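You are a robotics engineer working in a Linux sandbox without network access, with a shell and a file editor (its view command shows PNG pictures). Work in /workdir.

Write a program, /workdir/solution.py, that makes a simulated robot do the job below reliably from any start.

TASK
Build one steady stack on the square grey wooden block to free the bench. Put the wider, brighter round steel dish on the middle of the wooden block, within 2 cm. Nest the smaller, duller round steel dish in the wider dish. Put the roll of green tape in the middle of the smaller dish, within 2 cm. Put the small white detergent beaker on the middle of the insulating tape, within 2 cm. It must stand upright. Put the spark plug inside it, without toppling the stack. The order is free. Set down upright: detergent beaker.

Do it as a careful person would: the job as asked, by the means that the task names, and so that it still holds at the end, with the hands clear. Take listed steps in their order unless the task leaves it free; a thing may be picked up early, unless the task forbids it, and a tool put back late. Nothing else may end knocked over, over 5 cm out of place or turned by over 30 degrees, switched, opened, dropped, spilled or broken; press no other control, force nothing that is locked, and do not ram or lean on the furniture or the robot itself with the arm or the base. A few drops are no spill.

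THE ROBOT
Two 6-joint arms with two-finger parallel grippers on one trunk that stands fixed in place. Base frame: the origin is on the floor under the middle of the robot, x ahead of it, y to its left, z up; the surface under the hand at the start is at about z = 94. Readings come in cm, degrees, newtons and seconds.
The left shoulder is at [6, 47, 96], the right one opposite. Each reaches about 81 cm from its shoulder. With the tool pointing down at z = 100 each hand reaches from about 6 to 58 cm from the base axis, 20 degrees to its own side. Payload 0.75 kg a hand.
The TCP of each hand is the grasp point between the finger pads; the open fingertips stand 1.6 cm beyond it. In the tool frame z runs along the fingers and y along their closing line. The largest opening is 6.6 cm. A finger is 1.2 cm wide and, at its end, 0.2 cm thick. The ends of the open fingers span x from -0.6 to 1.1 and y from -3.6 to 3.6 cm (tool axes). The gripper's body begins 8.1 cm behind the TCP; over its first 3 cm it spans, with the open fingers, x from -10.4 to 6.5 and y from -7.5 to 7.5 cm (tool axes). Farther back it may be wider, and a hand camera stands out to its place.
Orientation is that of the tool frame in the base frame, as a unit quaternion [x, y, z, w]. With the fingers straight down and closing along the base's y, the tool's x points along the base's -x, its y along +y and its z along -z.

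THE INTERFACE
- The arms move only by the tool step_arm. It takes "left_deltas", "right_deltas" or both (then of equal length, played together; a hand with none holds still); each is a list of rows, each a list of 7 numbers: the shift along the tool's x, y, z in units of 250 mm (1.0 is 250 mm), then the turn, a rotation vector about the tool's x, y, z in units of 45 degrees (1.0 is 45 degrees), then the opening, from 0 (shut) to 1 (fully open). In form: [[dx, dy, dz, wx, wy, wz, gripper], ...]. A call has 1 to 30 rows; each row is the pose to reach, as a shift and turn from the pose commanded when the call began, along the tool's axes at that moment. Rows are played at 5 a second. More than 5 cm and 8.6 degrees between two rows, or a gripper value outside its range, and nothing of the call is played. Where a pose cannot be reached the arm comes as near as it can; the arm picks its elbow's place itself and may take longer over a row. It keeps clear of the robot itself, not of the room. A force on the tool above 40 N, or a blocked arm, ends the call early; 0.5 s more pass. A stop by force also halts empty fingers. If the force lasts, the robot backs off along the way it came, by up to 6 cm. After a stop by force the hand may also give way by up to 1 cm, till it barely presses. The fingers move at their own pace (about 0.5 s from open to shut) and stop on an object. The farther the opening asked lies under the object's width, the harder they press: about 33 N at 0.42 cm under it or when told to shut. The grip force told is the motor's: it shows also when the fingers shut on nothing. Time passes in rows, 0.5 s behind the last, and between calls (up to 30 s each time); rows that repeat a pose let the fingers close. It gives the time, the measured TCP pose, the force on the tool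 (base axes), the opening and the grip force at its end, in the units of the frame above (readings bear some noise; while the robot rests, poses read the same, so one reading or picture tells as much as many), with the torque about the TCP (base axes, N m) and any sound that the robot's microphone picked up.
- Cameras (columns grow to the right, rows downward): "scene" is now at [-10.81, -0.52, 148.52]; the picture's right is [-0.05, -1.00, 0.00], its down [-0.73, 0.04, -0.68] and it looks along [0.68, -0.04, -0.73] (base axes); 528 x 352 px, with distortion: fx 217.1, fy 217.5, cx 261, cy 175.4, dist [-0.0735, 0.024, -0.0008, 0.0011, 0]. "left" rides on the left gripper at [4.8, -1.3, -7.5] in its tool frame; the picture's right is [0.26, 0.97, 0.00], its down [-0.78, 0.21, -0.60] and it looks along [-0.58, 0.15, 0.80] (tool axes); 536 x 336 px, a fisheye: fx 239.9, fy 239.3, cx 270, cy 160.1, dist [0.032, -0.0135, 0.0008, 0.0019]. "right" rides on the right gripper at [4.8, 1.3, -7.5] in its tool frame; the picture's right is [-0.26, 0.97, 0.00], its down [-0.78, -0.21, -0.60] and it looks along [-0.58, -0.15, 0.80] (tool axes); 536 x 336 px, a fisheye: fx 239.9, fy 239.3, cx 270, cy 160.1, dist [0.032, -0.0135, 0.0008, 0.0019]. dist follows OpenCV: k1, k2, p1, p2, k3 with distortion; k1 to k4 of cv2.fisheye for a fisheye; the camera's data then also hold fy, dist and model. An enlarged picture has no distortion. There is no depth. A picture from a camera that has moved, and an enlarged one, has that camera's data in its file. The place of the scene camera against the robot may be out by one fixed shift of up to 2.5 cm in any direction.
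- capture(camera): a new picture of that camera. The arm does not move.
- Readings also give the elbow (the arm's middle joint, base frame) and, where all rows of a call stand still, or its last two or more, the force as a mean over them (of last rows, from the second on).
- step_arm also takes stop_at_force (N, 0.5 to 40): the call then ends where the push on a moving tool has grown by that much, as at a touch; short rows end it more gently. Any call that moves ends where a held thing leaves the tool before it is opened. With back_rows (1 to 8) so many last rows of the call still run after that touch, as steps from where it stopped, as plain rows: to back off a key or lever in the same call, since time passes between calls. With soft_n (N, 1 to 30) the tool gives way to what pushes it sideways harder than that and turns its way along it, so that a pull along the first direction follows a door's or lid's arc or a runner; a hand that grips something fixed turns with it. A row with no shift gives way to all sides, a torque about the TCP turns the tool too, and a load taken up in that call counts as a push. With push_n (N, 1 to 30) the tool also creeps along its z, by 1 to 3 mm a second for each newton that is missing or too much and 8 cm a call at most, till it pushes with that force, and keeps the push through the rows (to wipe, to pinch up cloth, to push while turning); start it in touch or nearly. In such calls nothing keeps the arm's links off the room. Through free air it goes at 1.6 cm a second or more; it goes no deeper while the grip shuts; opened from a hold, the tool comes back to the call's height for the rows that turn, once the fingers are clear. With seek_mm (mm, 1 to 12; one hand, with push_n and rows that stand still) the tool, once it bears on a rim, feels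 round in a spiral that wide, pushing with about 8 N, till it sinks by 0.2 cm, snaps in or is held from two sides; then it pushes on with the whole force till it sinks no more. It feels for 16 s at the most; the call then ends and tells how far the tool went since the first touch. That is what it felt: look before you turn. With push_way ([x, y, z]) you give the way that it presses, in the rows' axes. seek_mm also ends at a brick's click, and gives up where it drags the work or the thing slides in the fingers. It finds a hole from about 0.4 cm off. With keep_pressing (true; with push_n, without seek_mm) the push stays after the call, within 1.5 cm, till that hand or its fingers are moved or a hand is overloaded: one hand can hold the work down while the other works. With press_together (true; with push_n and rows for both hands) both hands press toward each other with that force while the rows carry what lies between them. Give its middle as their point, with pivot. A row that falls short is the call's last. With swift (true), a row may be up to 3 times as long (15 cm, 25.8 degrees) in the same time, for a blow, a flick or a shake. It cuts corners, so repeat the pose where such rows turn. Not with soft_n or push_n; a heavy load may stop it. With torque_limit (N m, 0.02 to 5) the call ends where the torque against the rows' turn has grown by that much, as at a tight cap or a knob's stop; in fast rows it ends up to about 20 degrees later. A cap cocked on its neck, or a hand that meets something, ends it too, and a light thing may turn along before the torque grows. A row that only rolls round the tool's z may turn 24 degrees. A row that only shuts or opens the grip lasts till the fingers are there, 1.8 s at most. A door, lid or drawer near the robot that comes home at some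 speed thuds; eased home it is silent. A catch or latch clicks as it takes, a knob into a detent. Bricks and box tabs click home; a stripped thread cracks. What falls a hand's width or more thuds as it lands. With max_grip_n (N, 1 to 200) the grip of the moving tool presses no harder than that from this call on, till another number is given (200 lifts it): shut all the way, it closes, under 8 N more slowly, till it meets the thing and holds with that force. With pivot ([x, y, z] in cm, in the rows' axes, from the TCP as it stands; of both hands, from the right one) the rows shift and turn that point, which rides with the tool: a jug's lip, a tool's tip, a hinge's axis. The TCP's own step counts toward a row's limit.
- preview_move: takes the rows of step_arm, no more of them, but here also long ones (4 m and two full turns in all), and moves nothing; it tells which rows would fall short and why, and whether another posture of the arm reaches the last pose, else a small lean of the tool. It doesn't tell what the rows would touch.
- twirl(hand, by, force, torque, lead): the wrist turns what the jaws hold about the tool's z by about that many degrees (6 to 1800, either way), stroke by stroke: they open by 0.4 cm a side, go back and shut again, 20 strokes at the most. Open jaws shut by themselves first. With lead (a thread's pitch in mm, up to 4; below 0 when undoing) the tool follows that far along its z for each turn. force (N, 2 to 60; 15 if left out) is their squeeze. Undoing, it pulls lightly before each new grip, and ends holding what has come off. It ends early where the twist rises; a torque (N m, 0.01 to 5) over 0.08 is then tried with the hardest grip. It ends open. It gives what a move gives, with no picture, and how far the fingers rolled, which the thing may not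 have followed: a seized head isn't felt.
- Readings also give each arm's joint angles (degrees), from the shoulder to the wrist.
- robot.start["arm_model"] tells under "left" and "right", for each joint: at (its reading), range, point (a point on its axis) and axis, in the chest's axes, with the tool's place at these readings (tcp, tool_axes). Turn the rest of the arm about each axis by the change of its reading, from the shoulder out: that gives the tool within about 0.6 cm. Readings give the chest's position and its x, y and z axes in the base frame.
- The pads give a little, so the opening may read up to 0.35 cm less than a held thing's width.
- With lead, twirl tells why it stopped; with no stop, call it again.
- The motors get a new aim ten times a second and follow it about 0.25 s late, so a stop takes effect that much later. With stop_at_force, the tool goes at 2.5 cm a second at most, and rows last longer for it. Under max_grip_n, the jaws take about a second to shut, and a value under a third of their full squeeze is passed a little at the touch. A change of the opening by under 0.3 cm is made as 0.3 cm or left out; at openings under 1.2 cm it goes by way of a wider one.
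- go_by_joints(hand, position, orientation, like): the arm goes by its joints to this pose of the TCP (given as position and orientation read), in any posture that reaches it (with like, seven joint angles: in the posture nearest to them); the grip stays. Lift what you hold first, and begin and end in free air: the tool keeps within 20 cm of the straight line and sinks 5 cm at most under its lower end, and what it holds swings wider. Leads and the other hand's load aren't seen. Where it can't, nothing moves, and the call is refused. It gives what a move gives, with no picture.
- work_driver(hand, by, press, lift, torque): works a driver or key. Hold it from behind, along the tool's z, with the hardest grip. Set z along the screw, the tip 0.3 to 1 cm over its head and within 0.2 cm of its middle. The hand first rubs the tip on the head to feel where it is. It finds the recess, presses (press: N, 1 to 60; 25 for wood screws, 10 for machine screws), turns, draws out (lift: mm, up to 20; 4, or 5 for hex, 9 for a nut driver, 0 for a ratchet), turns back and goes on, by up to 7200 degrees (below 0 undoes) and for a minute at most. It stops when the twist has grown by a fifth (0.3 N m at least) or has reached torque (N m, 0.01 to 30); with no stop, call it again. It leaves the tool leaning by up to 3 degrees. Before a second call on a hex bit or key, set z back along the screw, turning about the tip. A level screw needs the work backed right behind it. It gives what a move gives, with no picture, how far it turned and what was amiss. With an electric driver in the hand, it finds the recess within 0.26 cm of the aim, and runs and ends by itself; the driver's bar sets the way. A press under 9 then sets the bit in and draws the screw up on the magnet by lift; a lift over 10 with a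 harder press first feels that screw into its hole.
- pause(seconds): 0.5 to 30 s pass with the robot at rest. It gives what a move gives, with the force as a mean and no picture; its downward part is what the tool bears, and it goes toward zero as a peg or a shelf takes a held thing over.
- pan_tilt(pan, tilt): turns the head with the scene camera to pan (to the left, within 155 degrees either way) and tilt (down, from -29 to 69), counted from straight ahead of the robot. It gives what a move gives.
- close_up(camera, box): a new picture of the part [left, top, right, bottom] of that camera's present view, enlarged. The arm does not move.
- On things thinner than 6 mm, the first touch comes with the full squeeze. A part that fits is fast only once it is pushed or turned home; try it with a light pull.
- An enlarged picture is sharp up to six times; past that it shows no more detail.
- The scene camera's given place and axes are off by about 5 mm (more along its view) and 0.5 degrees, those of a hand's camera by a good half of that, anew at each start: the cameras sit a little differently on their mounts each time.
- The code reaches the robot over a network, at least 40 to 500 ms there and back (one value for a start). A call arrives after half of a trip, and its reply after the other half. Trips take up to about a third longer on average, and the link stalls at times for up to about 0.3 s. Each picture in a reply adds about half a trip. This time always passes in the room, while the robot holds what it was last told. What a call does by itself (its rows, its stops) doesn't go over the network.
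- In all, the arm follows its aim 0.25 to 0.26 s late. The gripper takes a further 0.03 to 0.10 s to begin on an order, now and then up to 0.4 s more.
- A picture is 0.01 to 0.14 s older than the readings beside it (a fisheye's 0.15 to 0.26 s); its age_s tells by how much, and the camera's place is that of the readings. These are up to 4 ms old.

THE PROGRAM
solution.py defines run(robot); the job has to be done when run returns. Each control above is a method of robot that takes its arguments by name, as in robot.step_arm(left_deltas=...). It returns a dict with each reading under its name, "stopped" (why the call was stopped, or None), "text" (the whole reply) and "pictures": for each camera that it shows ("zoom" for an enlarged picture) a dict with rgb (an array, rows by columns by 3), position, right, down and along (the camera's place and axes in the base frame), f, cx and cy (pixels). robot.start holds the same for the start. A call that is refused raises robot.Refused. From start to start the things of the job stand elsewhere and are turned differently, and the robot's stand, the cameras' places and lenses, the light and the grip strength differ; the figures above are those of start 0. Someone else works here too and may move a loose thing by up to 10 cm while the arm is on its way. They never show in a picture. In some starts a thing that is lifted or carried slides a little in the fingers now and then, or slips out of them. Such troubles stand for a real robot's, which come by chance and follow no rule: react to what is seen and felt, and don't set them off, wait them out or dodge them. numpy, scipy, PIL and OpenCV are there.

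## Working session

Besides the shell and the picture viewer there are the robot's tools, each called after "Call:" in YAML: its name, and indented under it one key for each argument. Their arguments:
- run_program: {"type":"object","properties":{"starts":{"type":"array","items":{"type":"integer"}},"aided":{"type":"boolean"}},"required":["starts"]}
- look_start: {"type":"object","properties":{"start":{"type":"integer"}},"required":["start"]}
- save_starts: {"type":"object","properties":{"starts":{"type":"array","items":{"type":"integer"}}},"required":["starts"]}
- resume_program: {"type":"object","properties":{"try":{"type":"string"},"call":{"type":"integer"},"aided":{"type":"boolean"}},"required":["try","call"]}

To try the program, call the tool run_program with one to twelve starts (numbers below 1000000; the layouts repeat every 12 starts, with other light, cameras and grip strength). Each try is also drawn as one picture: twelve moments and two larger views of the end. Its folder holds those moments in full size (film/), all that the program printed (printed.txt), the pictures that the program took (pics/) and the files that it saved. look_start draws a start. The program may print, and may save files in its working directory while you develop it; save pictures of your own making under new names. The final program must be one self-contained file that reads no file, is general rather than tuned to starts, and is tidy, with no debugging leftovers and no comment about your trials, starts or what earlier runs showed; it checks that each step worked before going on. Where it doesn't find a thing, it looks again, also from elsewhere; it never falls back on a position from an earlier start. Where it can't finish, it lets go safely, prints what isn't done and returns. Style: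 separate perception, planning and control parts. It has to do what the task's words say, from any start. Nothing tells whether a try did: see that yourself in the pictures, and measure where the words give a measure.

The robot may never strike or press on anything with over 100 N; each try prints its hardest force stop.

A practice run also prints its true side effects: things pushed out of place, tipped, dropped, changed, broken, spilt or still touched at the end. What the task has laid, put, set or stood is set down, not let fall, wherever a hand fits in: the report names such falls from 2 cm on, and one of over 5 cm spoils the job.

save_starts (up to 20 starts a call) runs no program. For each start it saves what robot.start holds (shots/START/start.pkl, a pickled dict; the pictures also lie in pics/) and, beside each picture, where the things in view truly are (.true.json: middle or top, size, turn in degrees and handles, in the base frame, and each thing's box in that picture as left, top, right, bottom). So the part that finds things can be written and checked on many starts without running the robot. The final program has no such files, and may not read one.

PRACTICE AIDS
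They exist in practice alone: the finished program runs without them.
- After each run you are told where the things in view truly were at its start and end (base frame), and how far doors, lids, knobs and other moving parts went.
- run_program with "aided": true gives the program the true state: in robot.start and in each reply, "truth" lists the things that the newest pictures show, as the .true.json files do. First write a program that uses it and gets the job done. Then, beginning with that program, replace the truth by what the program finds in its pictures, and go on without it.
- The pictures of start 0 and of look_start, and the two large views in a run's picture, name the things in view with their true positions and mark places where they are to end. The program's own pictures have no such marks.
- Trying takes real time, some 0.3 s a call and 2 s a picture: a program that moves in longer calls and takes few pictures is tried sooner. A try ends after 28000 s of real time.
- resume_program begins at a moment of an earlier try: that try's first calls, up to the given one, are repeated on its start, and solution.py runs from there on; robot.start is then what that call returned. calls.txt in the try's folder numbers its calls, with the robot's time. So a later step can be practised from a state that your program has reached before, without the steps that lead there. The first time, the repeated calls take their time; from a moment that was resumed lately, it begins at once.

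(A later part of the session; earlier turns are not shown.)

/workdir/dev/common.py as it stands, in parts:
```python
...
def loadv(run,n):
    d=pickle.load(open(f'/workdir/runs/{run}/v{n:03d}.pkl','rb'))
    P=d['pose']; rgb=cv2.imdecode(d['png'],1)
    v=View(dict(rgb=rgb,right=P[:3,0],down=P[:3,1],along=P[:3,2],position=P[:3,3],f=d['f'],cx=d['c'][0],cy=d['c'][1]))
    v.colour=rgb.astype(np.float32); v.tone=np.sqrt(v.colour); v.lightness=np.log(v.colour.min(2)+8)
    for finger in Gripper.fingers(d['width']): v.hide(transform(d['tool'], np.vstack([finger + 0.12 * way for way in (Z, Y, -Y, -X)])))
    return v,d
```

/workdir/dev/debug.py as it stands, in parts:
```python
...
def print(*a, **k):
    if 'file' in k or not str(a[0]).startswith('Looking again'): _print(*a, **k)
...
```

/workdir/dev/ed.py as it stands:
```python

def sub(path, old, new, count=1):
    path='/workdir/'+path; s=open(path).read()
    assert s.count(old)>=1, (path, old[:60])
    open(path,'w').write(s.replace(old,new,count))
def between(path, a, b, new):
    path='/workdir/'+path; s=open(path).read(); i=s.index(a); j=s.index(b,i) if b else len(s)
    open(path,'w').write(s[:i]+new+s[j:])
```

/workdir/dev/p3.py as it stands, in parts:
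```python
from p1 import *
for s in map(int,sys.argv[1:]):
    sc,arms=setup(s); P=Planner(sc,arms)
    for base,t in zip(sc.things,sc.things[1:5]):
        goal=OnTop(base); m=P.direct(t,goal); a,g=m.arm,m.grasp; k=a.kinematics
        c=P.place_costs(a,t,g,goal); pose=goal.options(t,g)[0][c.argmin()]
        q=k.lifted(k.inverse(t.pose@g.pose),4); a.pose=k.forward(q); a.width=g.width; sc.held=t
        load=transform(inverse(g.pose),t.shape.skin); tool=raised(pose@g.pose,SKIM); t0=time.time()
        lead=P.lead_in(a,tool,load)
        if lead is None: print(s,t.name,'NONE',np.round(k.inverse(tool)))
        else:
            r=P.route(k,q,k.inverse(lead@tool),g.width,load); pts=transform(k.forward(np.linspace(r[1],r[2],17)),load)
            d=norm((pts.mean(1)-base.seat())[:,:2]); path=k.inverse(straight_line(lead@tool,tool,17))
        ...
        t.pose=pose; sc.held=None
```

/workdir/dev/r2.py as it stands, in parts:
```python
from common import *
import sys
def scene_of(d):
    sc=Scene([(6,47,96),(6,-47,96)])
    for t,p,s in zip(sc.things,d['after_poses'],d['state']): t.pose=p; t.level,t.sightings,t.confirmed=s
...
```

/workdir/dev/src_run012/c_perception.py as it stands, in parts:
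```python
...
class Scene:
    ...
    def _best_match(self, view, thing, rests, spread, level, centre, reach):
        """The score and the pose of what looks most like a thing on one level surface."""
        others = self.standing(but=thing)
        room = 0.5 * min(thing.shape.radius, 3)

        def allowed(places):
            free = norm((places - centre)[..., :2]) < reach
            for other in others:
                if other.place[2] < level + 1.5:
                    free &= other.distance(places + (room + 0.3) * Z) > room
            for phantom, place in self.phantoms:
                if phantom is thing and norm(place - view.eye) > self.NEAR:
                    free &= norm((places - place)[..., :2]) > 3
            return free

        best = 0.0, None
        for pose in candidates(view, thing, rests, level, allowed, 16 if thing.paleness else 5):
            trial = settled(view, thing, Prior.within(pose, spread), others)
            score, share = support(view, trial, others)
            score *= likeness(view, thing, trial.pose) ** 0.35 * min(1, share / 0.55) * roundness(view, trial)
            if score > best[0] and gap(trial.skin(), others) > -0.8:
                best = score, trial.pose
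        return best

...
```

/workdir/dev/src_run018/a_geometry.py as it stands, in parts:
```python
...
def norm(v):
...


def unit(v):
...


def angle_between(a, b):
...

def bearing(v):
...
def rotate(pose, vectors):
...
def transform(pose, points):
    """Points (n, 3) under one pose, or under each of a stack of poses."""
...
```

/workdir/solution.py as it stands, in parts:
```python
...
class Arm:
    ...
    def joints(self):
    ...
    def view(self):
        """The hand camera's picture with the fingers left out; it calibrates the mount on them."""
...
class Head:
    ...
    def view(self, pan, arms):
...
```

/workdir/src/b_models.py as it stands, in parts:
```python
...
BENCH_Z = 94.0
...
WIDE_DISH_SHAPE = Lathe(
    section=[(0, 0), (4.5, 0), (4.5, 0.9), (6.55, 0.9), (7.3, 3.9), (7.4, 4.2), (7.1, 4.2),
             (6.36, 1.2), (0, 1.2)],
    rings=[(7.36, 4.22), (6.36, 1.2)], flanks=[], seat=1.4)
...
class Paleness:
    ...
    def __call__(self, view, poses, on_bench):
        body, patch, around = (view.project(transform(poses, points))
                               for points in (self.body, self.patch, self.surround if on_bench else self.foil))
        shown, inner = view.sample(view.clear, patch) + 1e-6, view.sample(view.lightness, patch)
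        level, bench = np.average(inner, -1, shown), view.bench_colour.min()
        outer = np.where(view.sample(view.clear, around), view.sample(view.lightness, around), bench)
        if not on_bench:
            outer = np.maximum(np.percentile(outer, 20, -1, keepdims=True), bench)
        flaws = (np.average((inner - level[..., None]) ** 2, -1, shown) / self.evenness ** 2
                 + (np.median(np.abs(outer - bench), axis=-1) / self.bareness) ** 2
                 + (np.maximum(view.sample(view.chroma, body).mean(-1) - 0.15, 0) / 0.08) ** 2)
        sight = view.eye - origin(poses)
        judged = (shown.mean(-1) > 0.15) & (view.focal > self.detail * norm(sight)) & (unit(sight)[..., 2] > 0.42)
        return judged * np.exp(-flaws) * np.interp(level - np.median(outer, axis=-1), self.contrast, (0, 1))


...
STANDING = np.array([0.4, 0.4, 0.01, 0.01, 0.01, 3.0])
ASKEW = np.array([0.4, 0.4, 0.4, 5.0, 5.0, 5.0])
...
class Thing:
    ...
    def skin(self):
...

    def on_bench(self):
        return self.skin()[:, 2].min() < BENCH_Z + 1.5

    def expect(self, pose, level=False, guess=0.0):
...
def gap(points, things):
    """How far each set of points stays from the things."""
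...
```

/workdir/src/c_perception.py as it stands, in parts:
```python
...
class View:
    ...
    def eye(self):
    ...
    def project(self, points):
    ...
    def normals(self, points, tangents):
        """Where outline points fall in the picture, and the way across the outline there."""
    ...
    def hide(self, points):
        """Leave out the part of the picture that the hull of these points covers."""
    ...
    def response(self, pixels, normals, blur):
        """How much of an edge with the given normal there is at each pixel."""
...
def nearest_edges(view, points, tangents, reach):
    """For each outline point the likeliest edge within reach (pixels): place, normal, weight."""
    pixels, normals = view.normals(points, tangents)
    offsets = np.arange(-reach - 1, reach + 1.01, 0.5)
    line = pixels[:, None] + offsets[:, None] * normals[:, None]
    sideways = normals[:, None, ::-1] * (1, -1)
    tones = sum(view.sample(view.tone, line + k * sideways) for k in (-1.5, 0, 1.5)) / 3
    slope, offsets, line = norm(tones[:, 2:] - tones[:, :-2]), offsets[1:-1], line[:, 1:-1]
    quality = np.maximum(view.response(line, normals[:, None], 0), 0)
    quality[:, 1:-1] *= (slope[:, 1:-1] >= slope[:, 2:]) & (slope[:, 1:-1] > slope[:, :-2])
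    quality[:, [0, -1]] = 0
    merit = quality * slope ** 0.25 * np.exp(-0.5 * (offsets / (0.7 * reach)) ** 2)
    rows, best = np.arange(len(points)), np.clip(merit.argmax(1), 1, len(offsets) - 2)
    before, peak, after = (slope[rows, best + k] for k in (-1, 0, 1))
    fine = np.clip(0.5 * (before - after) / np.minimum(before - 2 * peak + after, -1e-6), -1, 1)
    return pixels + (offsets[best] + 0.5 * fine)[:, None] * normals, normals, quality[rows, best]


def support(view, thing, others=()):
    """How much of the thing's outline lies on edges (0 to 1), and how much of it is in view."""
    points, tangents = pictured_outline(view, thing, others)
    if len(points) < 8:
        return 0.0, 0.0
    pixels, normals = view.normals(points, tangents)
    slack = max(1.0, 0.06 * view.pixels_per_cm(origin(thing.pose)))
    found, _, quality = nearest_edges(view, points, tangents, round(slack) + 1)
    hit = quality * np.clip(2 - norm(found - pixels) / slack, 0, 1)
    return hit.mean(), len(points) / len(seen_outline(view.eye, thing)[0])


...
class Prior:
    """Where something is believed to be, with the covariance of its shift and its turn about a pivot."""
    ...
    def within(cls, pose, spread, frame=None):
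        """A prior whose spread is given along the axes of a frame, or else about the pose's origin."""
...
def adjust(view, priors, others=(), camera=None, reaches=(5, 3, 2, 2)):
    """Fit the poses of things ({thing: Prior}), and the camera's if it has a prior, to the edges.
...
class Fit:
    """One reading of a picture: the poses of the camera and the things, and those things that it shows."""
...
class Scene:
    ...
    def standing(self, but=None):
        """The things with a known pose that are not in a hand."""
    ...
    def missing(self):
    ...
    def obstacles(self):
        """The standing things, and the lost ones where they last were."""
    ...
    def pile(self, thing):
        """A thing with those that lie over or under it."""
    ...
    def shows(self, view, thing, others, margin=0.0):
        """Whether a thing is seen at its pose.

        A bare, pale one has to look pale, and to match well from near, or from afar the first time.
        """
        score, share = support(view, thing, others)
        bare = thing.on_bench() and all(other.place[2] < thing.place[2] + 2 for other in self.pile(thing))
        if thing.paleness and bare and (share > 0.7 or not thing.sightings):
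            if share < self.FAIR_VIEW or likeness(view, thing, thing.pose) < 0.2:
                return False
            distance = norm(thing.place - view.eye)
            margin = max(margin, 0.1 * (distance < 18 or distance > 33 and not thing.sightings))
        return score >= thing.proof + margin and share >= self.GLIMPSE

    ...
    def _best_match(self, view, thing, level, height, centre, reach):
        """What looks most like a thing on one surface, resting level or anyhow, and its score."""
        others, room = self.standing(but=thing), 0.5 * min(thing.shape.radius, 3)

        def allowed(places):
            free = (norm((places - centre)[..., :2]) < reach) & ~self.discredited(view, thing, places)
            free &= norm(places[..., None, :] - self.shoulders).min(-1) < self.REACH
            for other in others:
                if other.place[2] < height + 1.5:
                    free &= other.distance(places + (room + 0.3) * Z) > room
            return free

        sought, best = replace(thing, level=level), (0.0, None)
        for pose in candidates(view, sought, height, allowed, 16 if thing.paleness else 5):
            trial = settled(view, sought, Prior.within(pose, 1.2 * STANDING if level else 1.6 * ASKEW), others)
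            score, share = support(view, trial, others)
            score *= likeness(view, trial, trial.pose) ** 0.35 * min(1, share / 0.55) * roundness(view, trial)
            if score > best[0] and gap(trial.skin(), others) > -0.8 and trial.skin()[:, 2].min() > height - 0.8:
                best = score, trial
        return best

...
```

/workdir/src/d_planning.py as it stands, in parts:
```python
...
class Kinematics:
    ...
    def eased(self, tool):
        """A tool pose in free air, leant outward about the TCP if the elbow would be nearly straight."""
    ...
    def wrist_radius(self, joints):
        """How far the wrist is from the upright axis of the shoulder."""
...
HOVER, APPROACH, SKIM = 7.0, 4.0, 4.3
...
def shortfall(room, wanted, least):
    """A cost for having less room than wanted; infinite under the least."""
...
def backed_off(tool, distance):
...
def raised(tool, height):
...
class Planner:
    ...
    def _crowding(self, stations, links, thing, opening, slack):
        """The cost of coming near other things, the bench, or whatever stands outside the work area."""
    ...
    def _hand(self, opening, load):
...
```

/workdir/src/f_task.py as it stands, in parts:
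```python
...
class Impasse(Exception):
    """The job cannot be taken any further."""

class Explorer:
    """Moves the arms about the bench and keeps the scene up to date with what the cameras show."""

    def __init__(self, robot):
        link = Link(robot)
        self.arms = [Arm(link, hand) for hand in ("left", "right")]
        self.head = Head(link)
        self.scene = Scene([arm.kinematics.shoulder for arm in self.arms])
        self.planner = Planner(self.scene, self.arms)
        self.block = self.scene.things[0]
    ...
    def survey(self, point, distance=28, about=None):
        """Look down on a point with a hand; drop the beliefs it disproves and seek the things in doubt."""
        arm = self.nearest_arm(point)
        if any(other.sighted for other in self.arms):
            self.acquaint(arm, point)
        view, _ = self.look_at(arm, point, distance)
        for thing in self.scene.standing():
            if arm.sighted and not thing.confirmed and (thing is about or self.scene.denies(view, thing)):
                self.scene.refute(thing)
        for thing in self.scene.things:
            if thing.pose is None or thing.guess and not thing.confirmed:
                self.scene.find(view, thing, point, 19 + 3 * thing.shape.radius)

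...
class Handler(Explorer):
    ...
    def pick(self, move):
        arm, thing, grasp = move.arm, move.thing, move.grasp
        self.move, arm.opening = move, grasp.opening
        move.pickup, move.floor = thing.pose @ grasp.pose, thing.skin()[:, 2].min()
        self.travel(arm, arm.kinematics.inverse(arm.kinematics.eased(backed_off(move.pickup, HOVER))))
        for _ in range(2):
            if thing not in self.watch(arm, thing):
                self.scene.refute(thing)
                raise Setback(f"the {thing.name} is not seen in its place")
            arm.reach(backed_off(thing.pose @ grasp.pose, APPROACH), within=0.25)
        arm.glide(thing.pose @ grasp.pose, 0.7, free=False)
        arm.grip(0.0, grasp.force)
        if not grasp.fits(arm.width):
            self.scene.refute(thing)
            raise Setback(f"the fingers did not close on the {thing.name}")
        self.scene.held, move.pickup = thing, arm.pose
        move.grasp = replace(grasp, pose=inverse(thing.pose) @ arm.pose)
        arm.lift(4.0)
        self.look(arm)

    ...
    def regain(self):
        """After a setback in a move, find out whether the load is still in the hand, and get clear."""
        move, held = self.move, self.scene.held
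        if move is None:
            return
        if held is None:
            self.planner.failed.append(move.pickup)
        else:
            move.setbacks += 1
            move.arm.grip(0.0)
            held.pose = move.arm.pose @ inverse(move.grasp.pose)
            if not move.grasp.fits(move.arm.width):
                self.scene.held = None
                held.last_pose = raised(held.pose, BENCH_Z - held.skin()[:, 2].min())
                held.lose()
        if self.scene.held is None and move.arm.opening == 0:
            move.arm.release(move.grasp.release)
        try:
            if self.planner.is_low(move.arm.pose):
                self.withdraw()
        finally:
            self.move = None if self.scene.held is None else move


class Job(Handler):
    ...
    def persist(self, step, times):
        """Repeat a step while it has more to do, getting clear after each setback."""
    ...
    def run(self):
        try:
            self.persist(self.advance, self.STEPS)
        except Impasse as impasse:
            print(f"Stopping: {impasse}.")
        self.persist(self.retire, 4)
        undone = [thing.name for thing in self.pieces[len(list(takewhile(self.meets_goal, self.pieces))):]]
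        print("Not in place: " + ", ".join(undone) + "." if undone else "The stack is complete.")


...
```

View /tmp/s.png

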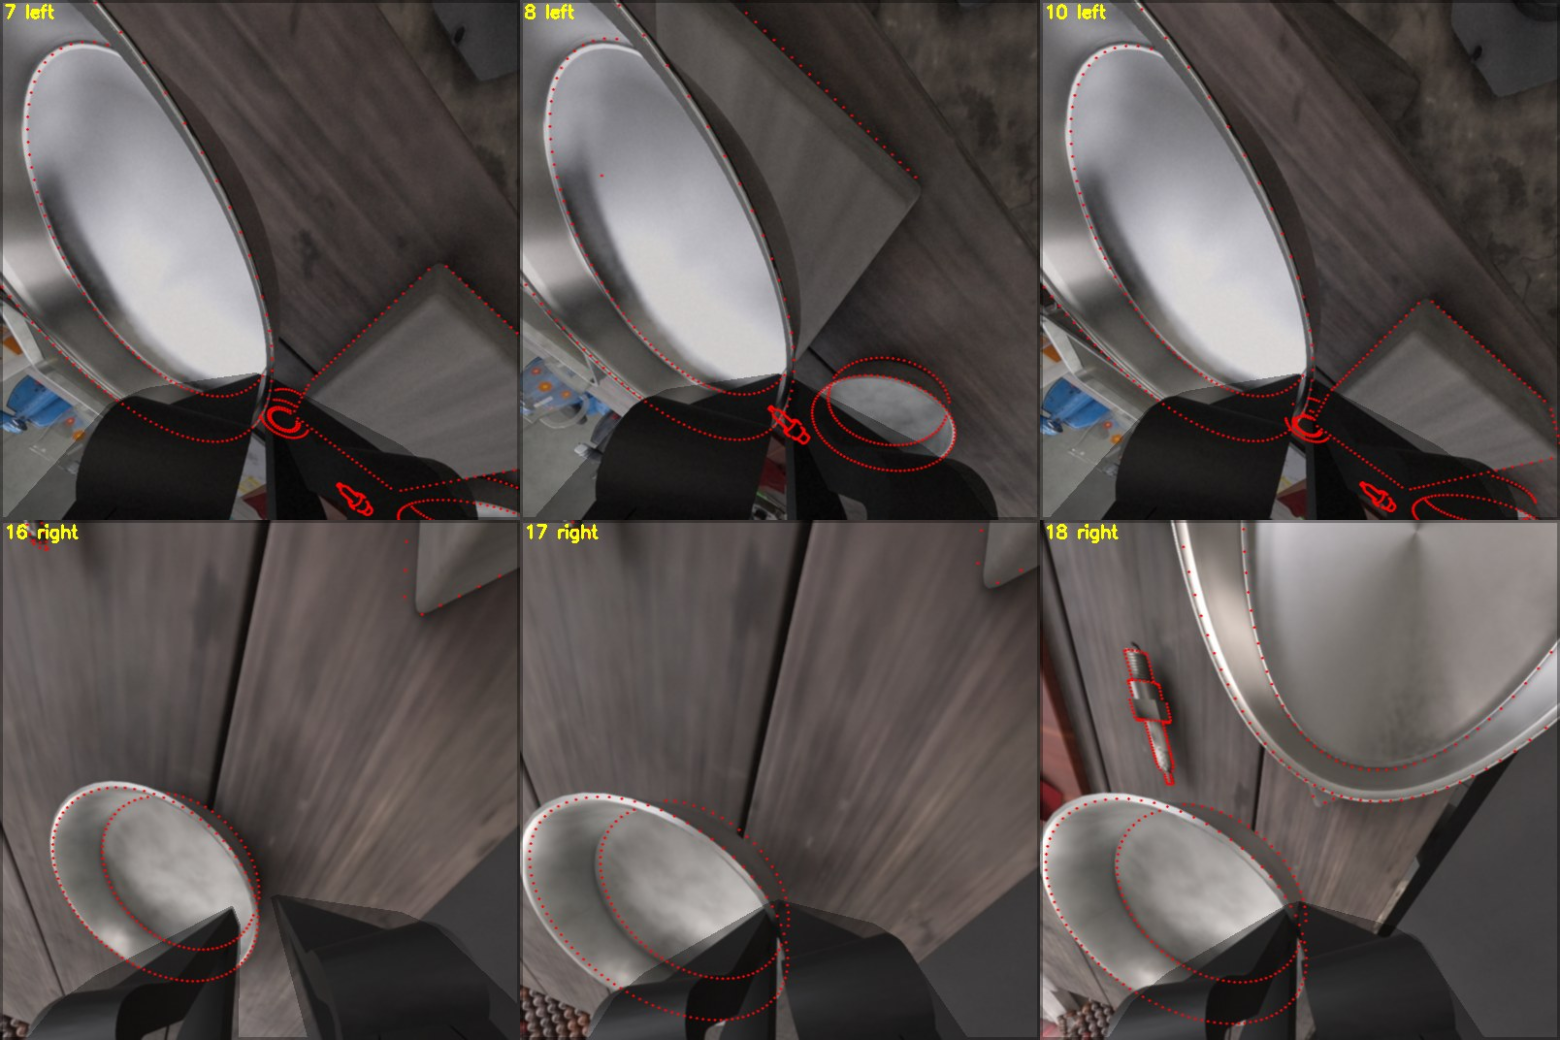

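```bash
cd /workdir && sed -n 1,128p src/b_models.py
```

```text
# ============================================================================
# Models
# ============================================================================

BENCH_Z = 94.0


class Block:
    """A square block with softened edges; the origin is in the middle of its foot."""

    def __init__(self, side, height):
        self.half = np.array([side, side, height]) / 2
        self.radius = self.reach = side / np.sqrt(2)
        self.height = self.seat = height
        self.skin = box_points(-self.half, self.half, 2.0) + Z * height / 2

    def distance(self, points):
        excess = np.abs(points - Z * self.half[2]) - self.half
        return norm(np.maximum(excess, 0)) + np.minimum(excess.max(-1), 0)

    def outline(self, eye):
        """Points and tangents of the silhouette seen from the eye."""
        half = self.half[0] - 0.06
        along = np.linspace(-half + 0.6, half - 0.6, 22)[:, None]
        heights = np.linspace(0.5, self.height - 0.5, 7)[:, None]
        sides = [X, Y, -X, -Y]
        facing = [eye @ side > half for side in sides]
        points, tangents = [], []
        for k, side in enumerate(sides):
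            across = sides[k - 1]
            level = 0.04 if facing[k] else self.height - 0.06
            points.append(half * side + along * across + level * Z)
            tangents.append(np.tile(across, (len(along), 1)))
            if facing[k] != facing[k - 1]:
                points.append(half * (side + across) + heights * Z)
                tangents.append(np.tile(Z, (len(heights), 1)))
        return np.vstack(points), np.vstack(tangents)


class Lathe:
    """A solid of revolution about z, given by its cross-section as (radius, height) corners.

    rings are its sharp circular edges, flanks the straight stretches of its silhouette,
    and seat is the height at which it carries another thing.
    """

    CELL, MARGIN = 0.025, 1.0

    def __init__(self, section, rings, flanks, seat=0.0, spacing=0.45):
        section = np.array(section, float)
        self.rings, self.flanks, self.seat, self.spacing = rings, flanks, seat, spacing
        self.radius, self.height = section.max(0)
        self.reach = max(self.radius, -section[:, 1].min())
        self.corner = np.array([0.0, section[:, 1].min() - self.MARGIN])
        size = ((section.max(0) + self.MARGIN - self.corner) / self.CELL).astype(int)
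        solid = np.zeros(size[::-1], np.uint8)
        cv2.fillPoly(solid, [np.round((section - self.corner) / self.CELL).astype(np.int32)], 1)
        self.table = self.CELL * (cv2.distanceTransform(1 - solid, cv2.DIST_L2, 5)
                                  - cv2.distanceTransform(solid, cv2.DIST_L2, 5))
        self.skin = np.vstack([self._circle(r, h, 16)[0] for r, h in section if r > 0])

    @staticmethod
    def _circle(radius, height, count):
        angles = np.arange(count) * 2 * np.pi / count
        outward = np.stack([np.cos(angles), np.sin(angles), 0 * angles], 1)
        return radius * outward + height * Z, np.cross(Z, outward)

    def distance(self, points):
        cell = (np.stack([np.hypot(points[..., 0], points[..., 1]), points[..., 2]], -1)
                - self.corner) / self.CELL
        inside = np.clip(cell, 0, np.array(self.table.shape[::-1]) - 1)
        index = (inside + 0.5).astype(int)
        return self.table[index[..., 1], index[..., 0]] + norm(cell - inside) * self.CELL

    def outline(self, eye):
        """Points and tangents of the edges and of the silhouette seen from the eye."""
        parts = [self._circle(r, h, max(8, round(2 * np.pi * r / self.spacing)))
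                 for r, h in self.rings]
        for (r0, h0), (r1, h1) in self.flanks:
            radius_at_eye = r0 + (r1 - r0) * (eye[2] - h0) / (h1 - h0)
            if abs(radius_at_eye) >= norm(eye[:2]):
                continue
            count = max(2, round(1.5 * abs(h1 - h0) / self.spacing))
            share = (np.arange(count)[:, None] + 0.5) / count
            for sign in (-1, 1):
                angle = np.arctan2(eye[1], eye[0]) + sign * np.arccos(radius_at_eye / norm(eye[:2]))
                outward = np.array([np.cos(angle), np.sin(angle), 0.0])
                start, end = r0 * outward + h0 * Z, r1 * outward + h1 * Z
                parts.append((start + share * (end - start), np.tile(unit(end - start), (count, 1))))
        return np.vstack([p for p, _ in parts]), np.vstack([t for _, t in parts])


BLOCK_SHAPE = Block(13.0, 5.0)
WIDE_DISH_SHAPE = Lathe(
    section=[(0, 0), (4.5, 0), (4.5, 0.9), (6.55, 0.9), (7.3, 3.9), (7.4, 4.2), (7.1, 4.2),
             (6.36, 1.2), (0, 1.2)],
    rings=[(7.36, 4.22), (6.36, 1.2)], flanks=[], seat=1.4)
SMALL_DISH_SHAPE = Lathe(
    section=[(0, 0), (5.75, 0), (6.33, 3.5), (6.1, 3.5), (5.62, 0.38), (0, 0.38)],
    rings=[(6.3, 3.5), (5.64, 0.38), (5.78, 0.1)], flanks=[], seat=0.4)
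TAPE_SHAPE = Lathe(
    section=[(1.7, 0), (3.1, 0), (3.1, 1.9), (1.7, 1.9)],
    rings=[(3.1, 1.9), (2.01, 1.9), (1.7, 1.9), (3.1, 0.0)], flanks=[], seat=1.9, spacing=0.35)
BEAKER_SHAPE = Lathe(
    section=[(0, 0), (2.25, 0), (2.5, 0.4), (2.87, 7.5), (2.65, 7.5), (2.28, 0.4), (0, 0.4)],
    rings=[(2.87, 7.5), (2.65, 7.5), (2.38, 0.15)], flanks=[((2.5, 0.5), (2.87, 7.4))],
    seat=0.4, spacing=0.35)
PLUG_SHAPE = Lathe(
    section=[(0, -3.55), (0.64, -3.34), (0.64, -2.04), (0.92, -2.04), (0.92, -1.28), (1.16, -1.28),
             (1.16, -0.18), (0.59, -0.18), (0.59, 2.39), (0.24, 2.85), (0.24, 3.6), (0, 3.6)],
    rings=[(0.62, -3.34), (0.92, -2.04), (1.05, -0.18), (0.22, 3.6)],
    flanks=[((0.64, -3.3), (0.64, -2.1)), ((0.92, -2.0), (0.92, -1.32)),
            ((1.16, -1.24), (1.16, -0.22)), ((0.59, -0.12), (0.59, 2.39)),
            ((0.59, 2.39), (0.36, 2.8)), ((0.22, 2.88), (0.22, 3.55))],
    spacing=0.25)


@dataclass
class Paleness:
    """Tells a colourless thing by an even patch on it that is lighter than the bare bench around it.

    Where the thing may lie on something else, the patch is held against the points of foil instead.
    contrast is the range of lightness over which the patch goes from too dark to light enough.
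    evenness is how much the patch may vary, and bareness how unlike the bench the surround may be.
    detail is the least number of pixels a cm at which this can be told.
    """
    body: np.ndarray
    patch: np.ndarray
```

```bash
cd /workdir && cat src/a_geometry.py
```

```text
"""Stack two dishes, a roll of tape, a beaker and a spark plug on a wooden block.

Lengths are in cm, angles in degrees, poses are 4x4 matrices in the base frame.

Models       shapes of the things and of the gripper
Perception   finds and tracks the things by fitting their outlines to pictures
Planning     chooses a hand, a grasp and clear, reachable ways
Control      moves the arms and works the cameras
Task         pick, place, check and recover
"""
from contextlib import suppress
from copy import copy
from dataclasses import dataclass, replace
from functools import cached_property
from itertools import product, takewhile

import cv2
import numpy as np
from scipy.linalg import block_diag
from scipy.ndimage import maximum_filter
from scipy.spatial import ConvexHull
from scipy.spatial.transform import Rotation

# ============================================================================
# Geometry
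# ============================================================================

X, Y, Z = np.eye(3)


def norm(v):
    return np.linalg.norm(v, axis=-1)


def unit(v):
    return v / (norm(v)[..., None] + 1e-12)


def angle_between(a, b):
    return np.degrees(np.arccos(np.clip((unit(a) * unit(b)).sum(-1), -1, 1)))


def bearing(v):
    return np.degrees(np.arctan2(v[..., 1], v[..., 0]))


def shift(offset):
    offset = np.asarray(offset, float)
    pose = np.zeros(offset.shape[:-1] + (4, 4)) + np.eye(4)
    pose[..., :3, 3] = offset
    return pose


def spin(vector, pivot=(0.0, 0.0, 0.0)):
    """The turn by a rotation vector about a point."""
    vector = np.asarray(vector, float)
    pose = shift(np.zeros_like(vector))
    matrices = Rotation.from_rotvec(vector.reshape(-1, 3), degrees=True).as_matrix()
    pose[..., :3, :3] = matrices.reshape(vector.shape + (3,))
    return shift(pivot) @ pose @ shift(np.negative(pivot))


def turn(axis, degrees, pivot=(0.0, 0.0, 0.0)):
    return spin(np.asarray(degrees, float)[..., None] * axis, pivot)


def twist(six, pivot):
    """The motion given by a shift and a rotation vector about a point."""
    return shift(six[..., :3]) @ spin(six[..., 3:], pivot)


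def rotation_vector(pose):
    return Rotation.from_matrix(pose[..., :3, :3]).as_rotvec(degrees=True)


def inverse(pose):
    return np.linalg.inv(pose)


def origin(pose):
    return pose[..., :3, 3]


def z_axis(pose):
    return pose[..., :3, 2]


def rotate(pose, vectors):
    return vectors @ np.swapaxes(pose[..., :3, :3], -1, -2)


def transform(pose, points):
    """Points (n, 3) under one pose, or under each of a stack of poses."""
    return rotate(pose, points) + origin(pose)[..., None, :]


def displacement(start, end):
    """The shift, and the turn about its own origin, that take one pose to another."""
    return np.concatenate([origin(end) - origin(start), rotation_vector(end @ inverse(start))], -1)


def straight_line(start, end, count):
    share = np.linspace(0, 1, count)[:, None]
    return twist(share * displacement(start, end), origin(start)) @ start


def box_points(low, high, step):
    """Points on the faces of a box."""
    axes = [np.linspace(a, b, int(np.ceil((b - a) / step)) + 1) for a, b in zip(low, high)]
    points = np.array(list(product(*axes)))
    return points[(np.isclose(points, low) | np.isclose(points, high)).any(1)]
```

```bash
cd /workdir && sed -i 's/half = self.half\[0\] - 0.06/half = self.half[0] - 0.035/' src/b_models.py && cat > dev/t1.py <<'EOF'
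from common import *
from r2 import scene_of
v,d=loadv(sys.argv[1],int(sys.argv[2])); v.pose=d['after']; sc=scene_of(d)
if d['held'] is not None: sc.held=sc.things[d['held']]; v.hide(sc.held.skin())
print([(t.name,np.round(support(v,t,sc.standing()),2)) for t in sc.standing()])
EOF
cd dev; python3 t1.py 019_start145 8;  python3 t1.py 019_start145 7; python3 t1.py 018_start152 8; cd ..; grep -v '^  c' runs/019_start163/log.txt | sed -n '1,/^== /p' | cut -c1-130
```

```text
[('wooden block', array([0.15, 0.44])), ('small dish', array([0.7 , 0.51])), ('tape', array([0., 0.])), ('beaker', array([0., 0.])), ('spark plug', array([0., 0.]))]
[('wooden block', array([0.77, 0.43])), ('small dish', array([0.18, 0.1 ])), ('tape', array([0., 0.])), ('beaker', array([0., 0.])), ('spark plug', array([0., 0.]))]
[('wooden block', array([0.46, 0.28])), ('small dish', array([0.91, 0.19])), ('tape', array([0., 0.])), ('beaker', array([0., 0.])), ('spark plug', array([0.55, 0.66]))]
   ? wooden block level z94 0.63 at [31. 57. 94.] err[2.43 0.36 0.  ] tilt0/0 4s
   ? wide dish level z94 0.92 at [62. 40. 94.] err[1.48 0.53 0.  ] tilt0/0 1s
   ? tape level z94 0.93 at [43. 66. 94.] err[ 1.79 -0.04  0.05] tilt0/0 1s
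   ? beaker level z94 0.83 at [51. 61. 94.] err[ 1.71  0.23 -0.05] tilt0/0 1s
   ? spark plug level z94 0.40 at [53. 79. 95.] err[17.55  4.71 -0.04] tilt90/0 9s
#1 scan 
     wooden block [30.69 56.96 94.  ] 0.66 err[2.39 0.56 0.  ] tilt0/0 
     wide dish [61.91 39.64 94.  ] 0.92 err[1.11 0.44 0.  ] tilt0/0 
     small dish None 0.00 
     tape [43.44 65.88 94.  ] 0.93 err[1.74 0.08 0.05] tilt0/0 
     beaker [51.13 61.06 94.  ] 0.82 err[ 1.63  0.26 -0.05] tilt0/0 
     spark plug [52.55 79.11 95.16] 0.44 err[17.55  4.71 -0.04] tilt90/0
  mount left [-0.22 -0.05  0.1 ]
#2 look c10 6.0s jump [ 1.7   0.02 -0.01  5.55  3.15  0.13]
     + wide d 0.88@0.56 err[1.15 0.33 0.  ] tilt0/0
     + tape 0.94@0.62 err[1.66 0.25 0.05] tilt0/0
     + beaker 0.92@1.00 err[ 1.58  0.25 -0.05] tilt0/0
     - spark  0.12@1.00 err[17.55  4.71 -0.04] tilt90/0
!! lost spark plug
   ? wooden block level z94 0.52 at [76. 62. 94.] err[47.65  5.35  0.  ] tilt0/0 4s
   ? spark plug level z94 0.34 at [69. 68. 95.] err[34.27 -6.45 -0.04] tilt90/0 6s
#3 look c12 3.6s jump [0.24 0.54 0.15 1.45 0.08 1.05]
     + wooden 0.58@1.00 err[2.11 0.56 0.  ] tilt0/0
     + tape 0.93@1.00 err[1.62 0.14 0.05] tilt0/0
     + beaker 0.82@0.66 err[ 1.66  0.23 -0.05] tilt0/0
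     - spark  0.25@0.35 err[34.27 -6.45 -0.04] tilt90/0
#4 look c14 2.5s jump [-0.01 -0.01 -0.08 -0.53 -0.26 -0.65]
     - spark  0.21@1.00 err[34.27 -6.45 -0.04] tilt90/0
!! lost spark plug
   ? spark plug level z94 0.46 at [65. 63. 95.] err[ 29.54 -10.93  -0.04] tilt90/0 2s
#5 look c16 2.2s jump [-0.   -0.   -0.01 -0.05 -0.02 -0.05]
     - spark  0.17@1.00 err[ 29.54 -10.93  -0.04] tilt90/0
!! lost spark plug
   ? spark plug level z94 0.38 at [72. 71. 95.] err[36.53 -3.76 -0.04] tilt90/0 4s
#6 look c18 2.2s jump [ 0.29 -0.36  0.14  0.93  0.86  0.64]
     - wooden 0.13@0.21 err[2.11 0.56 0.  ] tilt0/0
     + tape 0.97@1.00 err[1.6  0.14 0.05] tilt0/0
     + beaker 0.95@0.90 err[ 1.61  0.29 -0.05] tilt0/0
   ? spark plug level z94 0.60 at [37. 75. 95.] err[ 1.54  0.16 -0.04] tilt90/0 3s
#7 look c20 2.0s jump [-0.09  0.11  0.03 -0.23 -0.15 -0.19]
     + tape 0.96@1.00 err[1.61 0.12 0.05] tilt0/0
     - beaker 0.58@0.11 err[ 1.61  0.29 -0.05] tilt0/0
     + spark  0.69@1.00 err[ 1.61  0.12 -0.04] tilt90/0
#8 look c22 1.3s jump [-0.2  -0.13 -0.35 -0.27  0.76  0.33]
     + wooden 0.66@0.31 err[2.29 0.95 0.  ] tilt0/0
     + wide d 0.80@0.77 err[1.44 0.36 0.  ] tilt0/0
     + tape 0.92@0.77 err[1.54 0.12 0.05] tilt0/0
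     + beaker 0.84@1.00 err[ 1.57  0.19 -0.05] tilt0/0
#9 scan 
     wooden block [30.42 57.19 94.  ] 0.59 err[ 2.12  0.79 -0.  ] tilt0/0 
     wide dish [62.26 39.56 94.  ] 0.89 err[1.46 0.36 0.  ] tilt0/0 
     small dish None 0.00 
     tape [43.28 66.01 94.  ] 0.93 err[1.58 0.21 0.05] tilt0/0 
     beaker [51.05 61.1  94.  ] 0.69 err[ 1.55  0.3  -0.05] tilt0/0 
     spark plug [36.68 74.54 95.16] 0.55 err[ 1.68  0.14 -0.04] tilt90/0
#10 look c32 1.9s jump [ 0.04  0.15  0.11  0.45 -0.58 -0.37]
     + spark  0.63@1.00 err[ 1.66  0.11 -0.04] tilt90/0
   ? small dish level z94 0.74 at [18. 80. 94.] err[1.76 0.1  0.05] tilt0/0 1s
== pick wide dish left OnTop cost 0.0 q [  6.  35.  64. -21.  73. -25.] grasp [-0.74  7.08  3.58] [ 0.05 -0.27 -0.96]
```

```bash
cd /workdir/dev && cat > t2.py <<'EOF'
from common import *
from r2 import scene_of
import inspect
src=open('/workdir/src/b_models.py').read()
def variant(k,inset):
    s=src[src.index('class Block'):src.index('class Lathe')].replace('eye @ side > half for',f'eye @ side > half + {k} * eye[2] for').replace('0.035',str(inset))
    g=dict(globals()); exec(s,g); return g['Block'](13.,5.)
V=[variant(0,.06),variant(0,.035),variant(.1,.035),variant(.2,.035),variant(.35,.035),variant(9,.035)]
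R=[]
for f in sorted(glob.glob('/workdir/runs/019_*/v0[01]?.pkl')):
    run=f.split('/')[3]; n=int(f[-7:-4]); v,d=loadv(run,n); v.pose=d['after']; sc=scene_of(d)
    if d['held'] is not None: sc.held=sc.things[d['held']]; v.hide(sc.held.skin())
    b=sc.things[0]
    if b.pose is None or support(v,b,sc.standing())[1]<.2: continue
    row=[]
    for s in V:
        t=replace(b,shape=s); o=sc.standing(but=b); adjust(v,{t:Prior.within(t.pose,.4*STANDING)},o); row.append(support(v,t,o)[0])
    R.append(row)
    if min(row[:4])<.5: print(run,n,np.array(row))
R=np.array(R); print(len(R),R.mean(0),(R<.52).mean(0))
EOF
python3 t2.py
```

```text
019_start144 4 [0.87 0.57 0.46 0.46 0.46 0.46]
019_start144 16 [0.   0.58 0.43 0.43 0.43 0.43]
019_start163 6 [0.14 0.14 0.14 0.14 0.   0.  ]
019_start175 15 [0.95 0.94 0.94 0.46 0.46 0.43]
019_start202 19 [0.   0.83 0.47 0.47 0.47 0.47]
019_start204 4 [0.   0.76 0.72 0.72 0.72 0.72]
019_start209 6 [0.   0.77 0.82 0.82 0.82 0.82]
019_start209 7 [0.   0.81 0.58 0.58 0.58 0.58]
019_start211 11 [0.95 0.94 0.94 0.49 0.49 0.49]
019_start211 12 [0.97 0.97 0.97 0.41 0.41 0.41]
019_start211 13 [0.95 0.95 0.95 0.39 0.39 0.39]
019_start214 2 [0.   0.49 0.2  0.2  0.2  0.2 ]
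019_start214 19 [0.67 0.76 0.38 0.38 0.38 0.38]
96 [0.81 0.84 0.82 0.76 0.68 0.66] [0.07 0.02 0.06 0.11 0.21 0.25]
```

```bash
cd /workdir && python3 - <<'EOF'
import sys; sys.path.insert(0,'/workdir/dev')
from ed import *
sub('src/f_task.py','''            print(f"Stopping: {impasse}.")
        self.persist(self.retire, 4)
''','''            print(f"Stopping: {impasse}.")
        finally:
            self.persist(self.retire, 4)
''')
EOF
./build.sh; python3 -m pyflakes solution.py 2>&1 | head; awk '{l=length($0); if (l>100) a++; if (l>110) b++; if (l>116) c++} END {print a,b,c}' solution.py; grep -nE '^.{111,}$' src/*.py | cut -c1-170; python3 - <<'EOF'
import ast,re
s=open('/workdir/solution.py').read(); t=ast.parse(s)
names=set()
for n in ast.walk(t):
    if isinstance(n,(ast.FunctionDef,ast.ClassDef)): names.add(n.name)
    elif isinstance(n,ast.Name) and isinstance(n.ctx,ast.Store): names.add(n.id)
    elif isinstance(n,ast.Attribute) and isinstance(n.ctx,ast.Store): names.add(n.attr)
    elif isinstance(n,ast.alias): names.add(n.asname or n.name)
print([n for n in names if len(re.findall(r'\b'+n+r'\b',s))<2])
for f in ast.walk(t):
    if isinstance(f,ast.FunctionDef):
        st={n.id for n in ast.walk(f) if isinstance(n,ast.Name) and isinstance(n.ctx,ast.Store)}|{a.arg for a in f.args.args}
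        ld={n.id for n in ast.walk(f) if isinstance(n,ast.Name) and isinstance(n.ctx,ast.Load)}
        u=st-ld-{'_','self','cls'}
        if u: print(f.name,u)
EOF
```

```text
1999 solution.py
python3.13: No module named pyflakes
95 19 1
src/b_models.py:138:                               for points in (self.body, self.patch, self.surround if on_bench else self.foil))
src/b_models.py:148:        judged = (shown.mean(-1) > 0.15) & (view.focal > self.detail * norm(sight)) & (unit(sight)[..., 2] > 0.42)
src/c_perception.py:308:                edges = view.response(*view.normals(transform(frames, points), rotate(frames, tangents)), blur)
src/c_perception.py:360:        return self.standing() + [replace(t, pose=t.last_pose) for t in self.missing() if t.last_pose is not None]
src/c_perception.py:399:        count = sum(norm((places - place)[..., :2]) < 2.5 for phantom, place in self.phantoms if phantom is thing)
src/c_perception.py:454:        best = unchanged = Fit(0.0, {body: body.pose for body in expected + [view]}, [], np.zeros((6, 6)), False)
src/c_perception.py:490:            trial = settled(view, sought, Prior.within(pose, 1.2 * STANDING if level else 1.6 * ASKEW), others)
src/c_perception.py:493:            if score > best[0] and gap(trial.skin(), others) > -0.8 and trial.skin()[:, 2].min() > height - 0.8:
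src/d_planning.py:47:        lift = angle_between(wrist, Z) - np.degrees(np.arctan2(fore * np.sin(bend), upper + fore * np.cos(bend)))
src/d_planning.py:121:        return np.where(margin.min(-1) < 0, np.inf, cost + shortfall(self.wrist_radius(joints) + slack, 18, 8))
src/d_planning.py:295:            stations = np.stack([tools, kinematics.eased(backed_off(tools, HOVER)), backed_off(tools, APPROACH),
src/d_planning.py:302:                costs[np.isfinite(costs)] += self._crowding(stations[:3, within], links, thing, opening, slack)
src/d_planning.py:392:            if joints[2] > 32 and min(gap(hand, self.scene.obstacles()), hand[:, 2].min() - self.BYSTANDERS_Z) > 2.5:
src/d_planning.py:415:        """The shift from a tool pose to where a level way in to it can begin, or None if there is no such way."""
src/d_planning.py:416:        hand, (here, there) = self._hand(arm.width, load), (transform(pose, load) for pose in (arm.pose, tool))
src/d_planning.py:417:        way = unit((here - there).mean(0) * (1, 1, 0)) * (np.ptp(there[:, 0]) / 2 + WIDE_DISH_SHAPE.radius + 2)
src/f_task.py:87:            if ((other.suspect or other is thing and not thing.confirmed) and norm(other.place - thing.place) < 16
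src/f_task.py:107:        landmarks = sorted((t.place for t in self.scene.standing() if t.confirmed), key=lambda p: norm(p - point))
src/f_task.py:383:                raise Impasse("not found within reach: " + ", ".join(t.name for t in wanted if not t.confirmed))
['__call__']
support {'normals'}
options {'thing', 'grasp'}
met_by {'within'}
options {'thing', 'grasp'}
```

```bash
cd /workdir && python3 - <<'EOF'
import sys; sys.path.insert(0,'/workdir/dev')
from ed import *
b='src/b_models.py'; c='src/c_perception.py'; d='src/d_planning.py'; f='src/f_task.py'
sub(b,'''        body, patch, around = (view.project(transform(poses, points))
                               for points in (self.body, self.patch, self.surround if on_bench else self.foil))
''','''        probes = self.body, self.patch, self.surround if on_bench else self.foil
        body, patch, around = (view.project(transform(poses, points)) for points in probes)
''')
sub(b,'''        judged = (shown.mean(-1) > 0.15) & (view.focal > self.detail * norm(sight)) & (unit(sight)[..., 2] > 0.42)
''','''        sharp, steep = view.focal > self.detail * norm(sight), unit(sight)[..., 2] > 0.42
        judged = (shown.mean(-1) > 0.15) & sharp & steep
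''')
sub(c,'''    pixels, normals = view.normals(points, tangents)
    slack = max(''','''    slack = max(''')
sub(c,'''norm(found - pixels) / slack''','''norm(found - view.project(points)) / slack''')
sub(c,'''                edges = view.response(*view.normals(transform(frames, points), rotate(frames, tangents)), blur)
''','''                pixels, normals = view.normals(transform(frames, points), rotate(frames, tangents))
                edges = view.response(pixels, normals, blur)
''')
sub(c,'''        return self.standing() + [replace(t, pose=t.last_pose) for t in self.missing() if t.last_pose is not None]
''','''        lost = [thing for thing in self.missing() if thing.last_pose is not None]
        return self.standing() + [replace(thing, pose=thing.last_pose) for thing in lost]
''')
sub(c,'''        count = sum(norm((places - place)[..., :2]) < 2.5 for phantom, place in self.phantoms if phantom is thing)
''','''        count = sum(norm((places - place)[..., :2]) < 2.5
                    for phantom, place in self.phantoms if phantom is thing)
''')
sub(c,'''        best = unchanged = Fit(0.0, {body: body.pose for body in expected + [view]}, [], np.zeros((6, 6)), False)
''','''        poses = {body: body.pose for body in expected + [view]}
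        best = unchanged = Fit(0.0, poses, [], np.zeros((6, 6)), False)
''')
sub(c,'''        sought, best = replace(thing, level=level), (0.0, None)
''','''        sought, best = replace(thing, level=level), (0.0, None)
        spread = 1.2 * STANDING if level else 1.6 * ASKEW
''')
sub(c,'''Prior.within(pose, 1.2 * STANDING if level else 1.6 * ASKEW), others)''','''Prior.within(pose, spread), others)''')
sub(c,'''            if score > best[0] and gap(trial.skin(), others) > -0.8 and trial.skin()[:, 2].min() > height - 0.8:
''','''            if score > best[0] and min(gap(trial.skin(), others), trial.lowest() - height) > -0.8:
''')
sub(b,'''    def on_bench(self):
        return self.skin()[:, 2].min() < BENCH_Z + 1.5
''','''    def lowest(self):
        return self.skin()[:, 2].min()

    def on_bench(self):
        return self.lowest() < BENCH_Z + 1.5
''')
sub(f,'thing.pose @ grasp.pose, thing.skin()[:, 2].min()','thing.pose @ grasp.pose, thing.lowest()')
sub(f,'BENCH_Z - held.skin()[:, 2].min())','BENCH_Z - held.lowest())')
sub(d,'''        lift = angle_between(wrist, Z) - np.degrees(np.arctan2(fore * np.sin(bend), upper + fore * np.cos(bend)))
        azimuth, bend = bearing(wrist), np.degrees(bend)
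''','''        ahead = np.degrees(np.arctan2(fore * np.sin(bend), upper + fore * np.cos(bend)))
        azimuth, lift, bend = bearing(wrist), angle_between(wrist, Z) - ahead, np.degrees(bend)
''')
sub(d,'''        return np.where(margin.min(-1) < 0, np.inf, cost + shortfall(self.wrist_radius(joints) + slack, 18, 8))
''','''        cost = cost + shortfall(self.wrist_radius(joints) + slack, 18, 8)
        return np.where(margin.min(-1) < 0, np.inf, cost)
''')
sub(d,'''            stations = np.stack([tools, kinematics.eased(backed_off(tools, HOVER)), backed_off(tools, APPROACH),
                                 raised(tools, 2), kinematics.eased(raised(tools, HOVER))])
''','''            stations = np.stack([tools, kinematics.eased(backed_off(tools, HOVER)),
                                 backed_off(tools, APPROACH), raised(tools, 2),
                                 kinematics.eased(raised(tools, HOVER))])
''')
sub(d,'''                costs[np.isfinite(costs)] += self._crowding(stations[:3, within], links, thing, opening, slack)
''','''                crowding = self._crowding(stations[:3, within], links, thing, opening, slack)
                costs[np.isfinite(costs)] += crowding
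''')
sub(d,'''            if joints[2] > 32 and min(gap(hand, self.scene.obstacles()), hand[:, 2].min() - self.BYSTANDERS_Z) > 2.5:
''','''            room = min(gap(hand, self.scene.obstacles()), hand[:, 2].min() - self.BYSTANDERS_Z)
            if joints[2] > 32 and room > 2.5:
''')
sub(d,'''        """The shift from a tool pose to where a level way in to it can begin, or None if there is no such way."""
        hand, (here, there) = self._hand(arm.width, load), (transform(pose, load) for pose in (arm.pose, tool))
        way = unit((here - there).mean(0) * (1, 1, 0)) * (np.ptp(there[:, 0]) / 2 + WIDE_DISH_SHAPE.radius + 2)
        best = np.inf, None
''','''        """The shift from a tool pose to where a level way in to it can begin; None if there is none."""
        here, there = transform(arm.pose, load), transform(tool, load)
        length = np.ptp(there[:, 0]) / 2 + WIDE_DISH_SHAPE.radius + 2
        way = length * unit((here - there).mean(0) * (1, 1, 0))
        hand, best = self._hand(arm.width, load), (np.inf, None)
''')
sub(f,'''            if ((other.suspect or other is thing and not thing.confirmed) and norm(other.place - thing.place) < 16
                    and other.on_bench() and self.scene.pile(other) == [other]):
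''','''            doubted = other.suspect or (other is thing and not thing.confirmed)
            alone = other.on_bench() and self.scene.pile(other) == [other]
            if doubted and alone and norm(other.place - thing.place) < 16:
''')
sub(f,'''        landmarks = sorted((t.place for t in self.scene.standing() if t.confirmed), key=lambda p: norm(p - point))
''','''        landmarks = [thing.place for thing in self.scene.standing() if thing.confirmed]
        landmarks.sort(key=lambda place: norm(place - point))
''')
sub(f,'''                raise Impasse("not found within reach: " + ", ".join(t.name for t in wanted if not t.confirmed))
''','''                raise Impasse("not found within reach: " + names(t for t in wanted if not t.confirmed))
''')
sub(f,'''        undone = [thing.name for thing in self.pieces[len(list(takewhile(self.meets_goal, self.pieces))):]]
        print("Not in place: " + ", ".join(undone) + "." if undone else "The stack is complete.")
''','''        undone = names(dropwhile(self.meets_goal, self.pieces))
        print(f"Not in place: {undone}." if undone else "The stack is complete.")
''')
sub(f,'''class Explorer:
''','''def names(things):
    return ", ".join(thing.name for thing in things)


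class Explorer:
''')
sub('src/a_geometry.py','import product, takewhile','import dropwhile, product, takewhile')
sub(f,'if thing.pose is None or thing.guess and not thing.confirmed:','if thing.pose is None or (thing.guess and not thing.confirmed):')
sub(c,'''            margin = max(margin, 0.1 * (distance < 18 or distance > 33 and not thing.sightings))
''','''            if distance < 18 or (distance > 33 and not thing.sightings):
                margin = max(margin, 0.1)
''')
EOF
./build.sh; grep -nE '^.{111,}$' solution.py | cut -c1-170; tail -c 300 solution.py; cd dev; python3 p1.py 0 | cut -c1-150; python3 t1.py 019_start145 7; python3 p3.py 3; python3 r2.py 019_start154 2
```

```text
2019 solution.py
e as impasse:
            print(f"Stopping: {impasse}.")
        finally:
            self.persist(self.retire, 4)
        undone = names(dropwhile(self.meets_goal, self.pieces))
        print(f"Not in place: {undone}." if undone else "The stack is complete.")


def run(robot):
    Job(robot).run()
0 wide d r  c0.0 (st0.0 pl0.0) tilt 16/16 camx -0.0 [21, 23, 81, 6, 91, 112] [73, 25, 68, -16, 87, 4] 0.1s 
0 small  l  c2.9 (st0.2 pl2.6) tilt 23/23 camx 0.3 [-56, 30, 73, 21, 87, 93] [-67, 42, 41, -10, 76, -124] 0.3s 
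0 tape r  c3.3 (st0.2 pl0.8) tilt 20/20 camx -0.3 [48, 53, 35, 1, 72, -2] [65, 27, 66, -19, 82, 77] 0.1s 
0 beaker r  c0.0 (st0.0 pl0.0) tilt 30/30 camx -0.5 [32, 33, 65, 25, 64, -56] [68, 17, 70, -28, 82, 70] 0.1s 
0 spark  l  c3.8 (st0.3 pl3.2) tilt 20/48 camx -0.7 [-54, 27, 80, 11, 56, 147] [-66, 38, 44, -4, 50, 5] 0.4s ([0.1, -0.3, 5.1], 22)
[('wooden block', array([0.77, 0.43])), ('small dish', array([0.18, 0.1 ])), ('tape', array([0., 0.])), ('beaker', array([0., 0.])), ('spark plug', array([0., 0.]))]
3 wide  open2.2 ang -0 strain 0.0 room 2.8 nearest 17 z 103.3-104.2
3 small open2.2 ang 0 strain 0.0 room 1.5 nearest 16 z 104.7-105.3
3 tape open3.3 ang 30 strain 0.0 room 1.2 nearest 12 z 103.8-105.1
3 beake open6.6 ang 30 strain 0.2 room 3.1 nearest 12 z 103.6-107.0
2 True 0.64 [56.9  34.05 95.16] [ 0.84  0.54 -0.  ] 3s [54.8, 32.3, 95.2]
2 False 0.68 [56.87 34.04 95.23] [ 0.84  0.55 -0.01] 2s [54.8, 32.3, 95.2]
```

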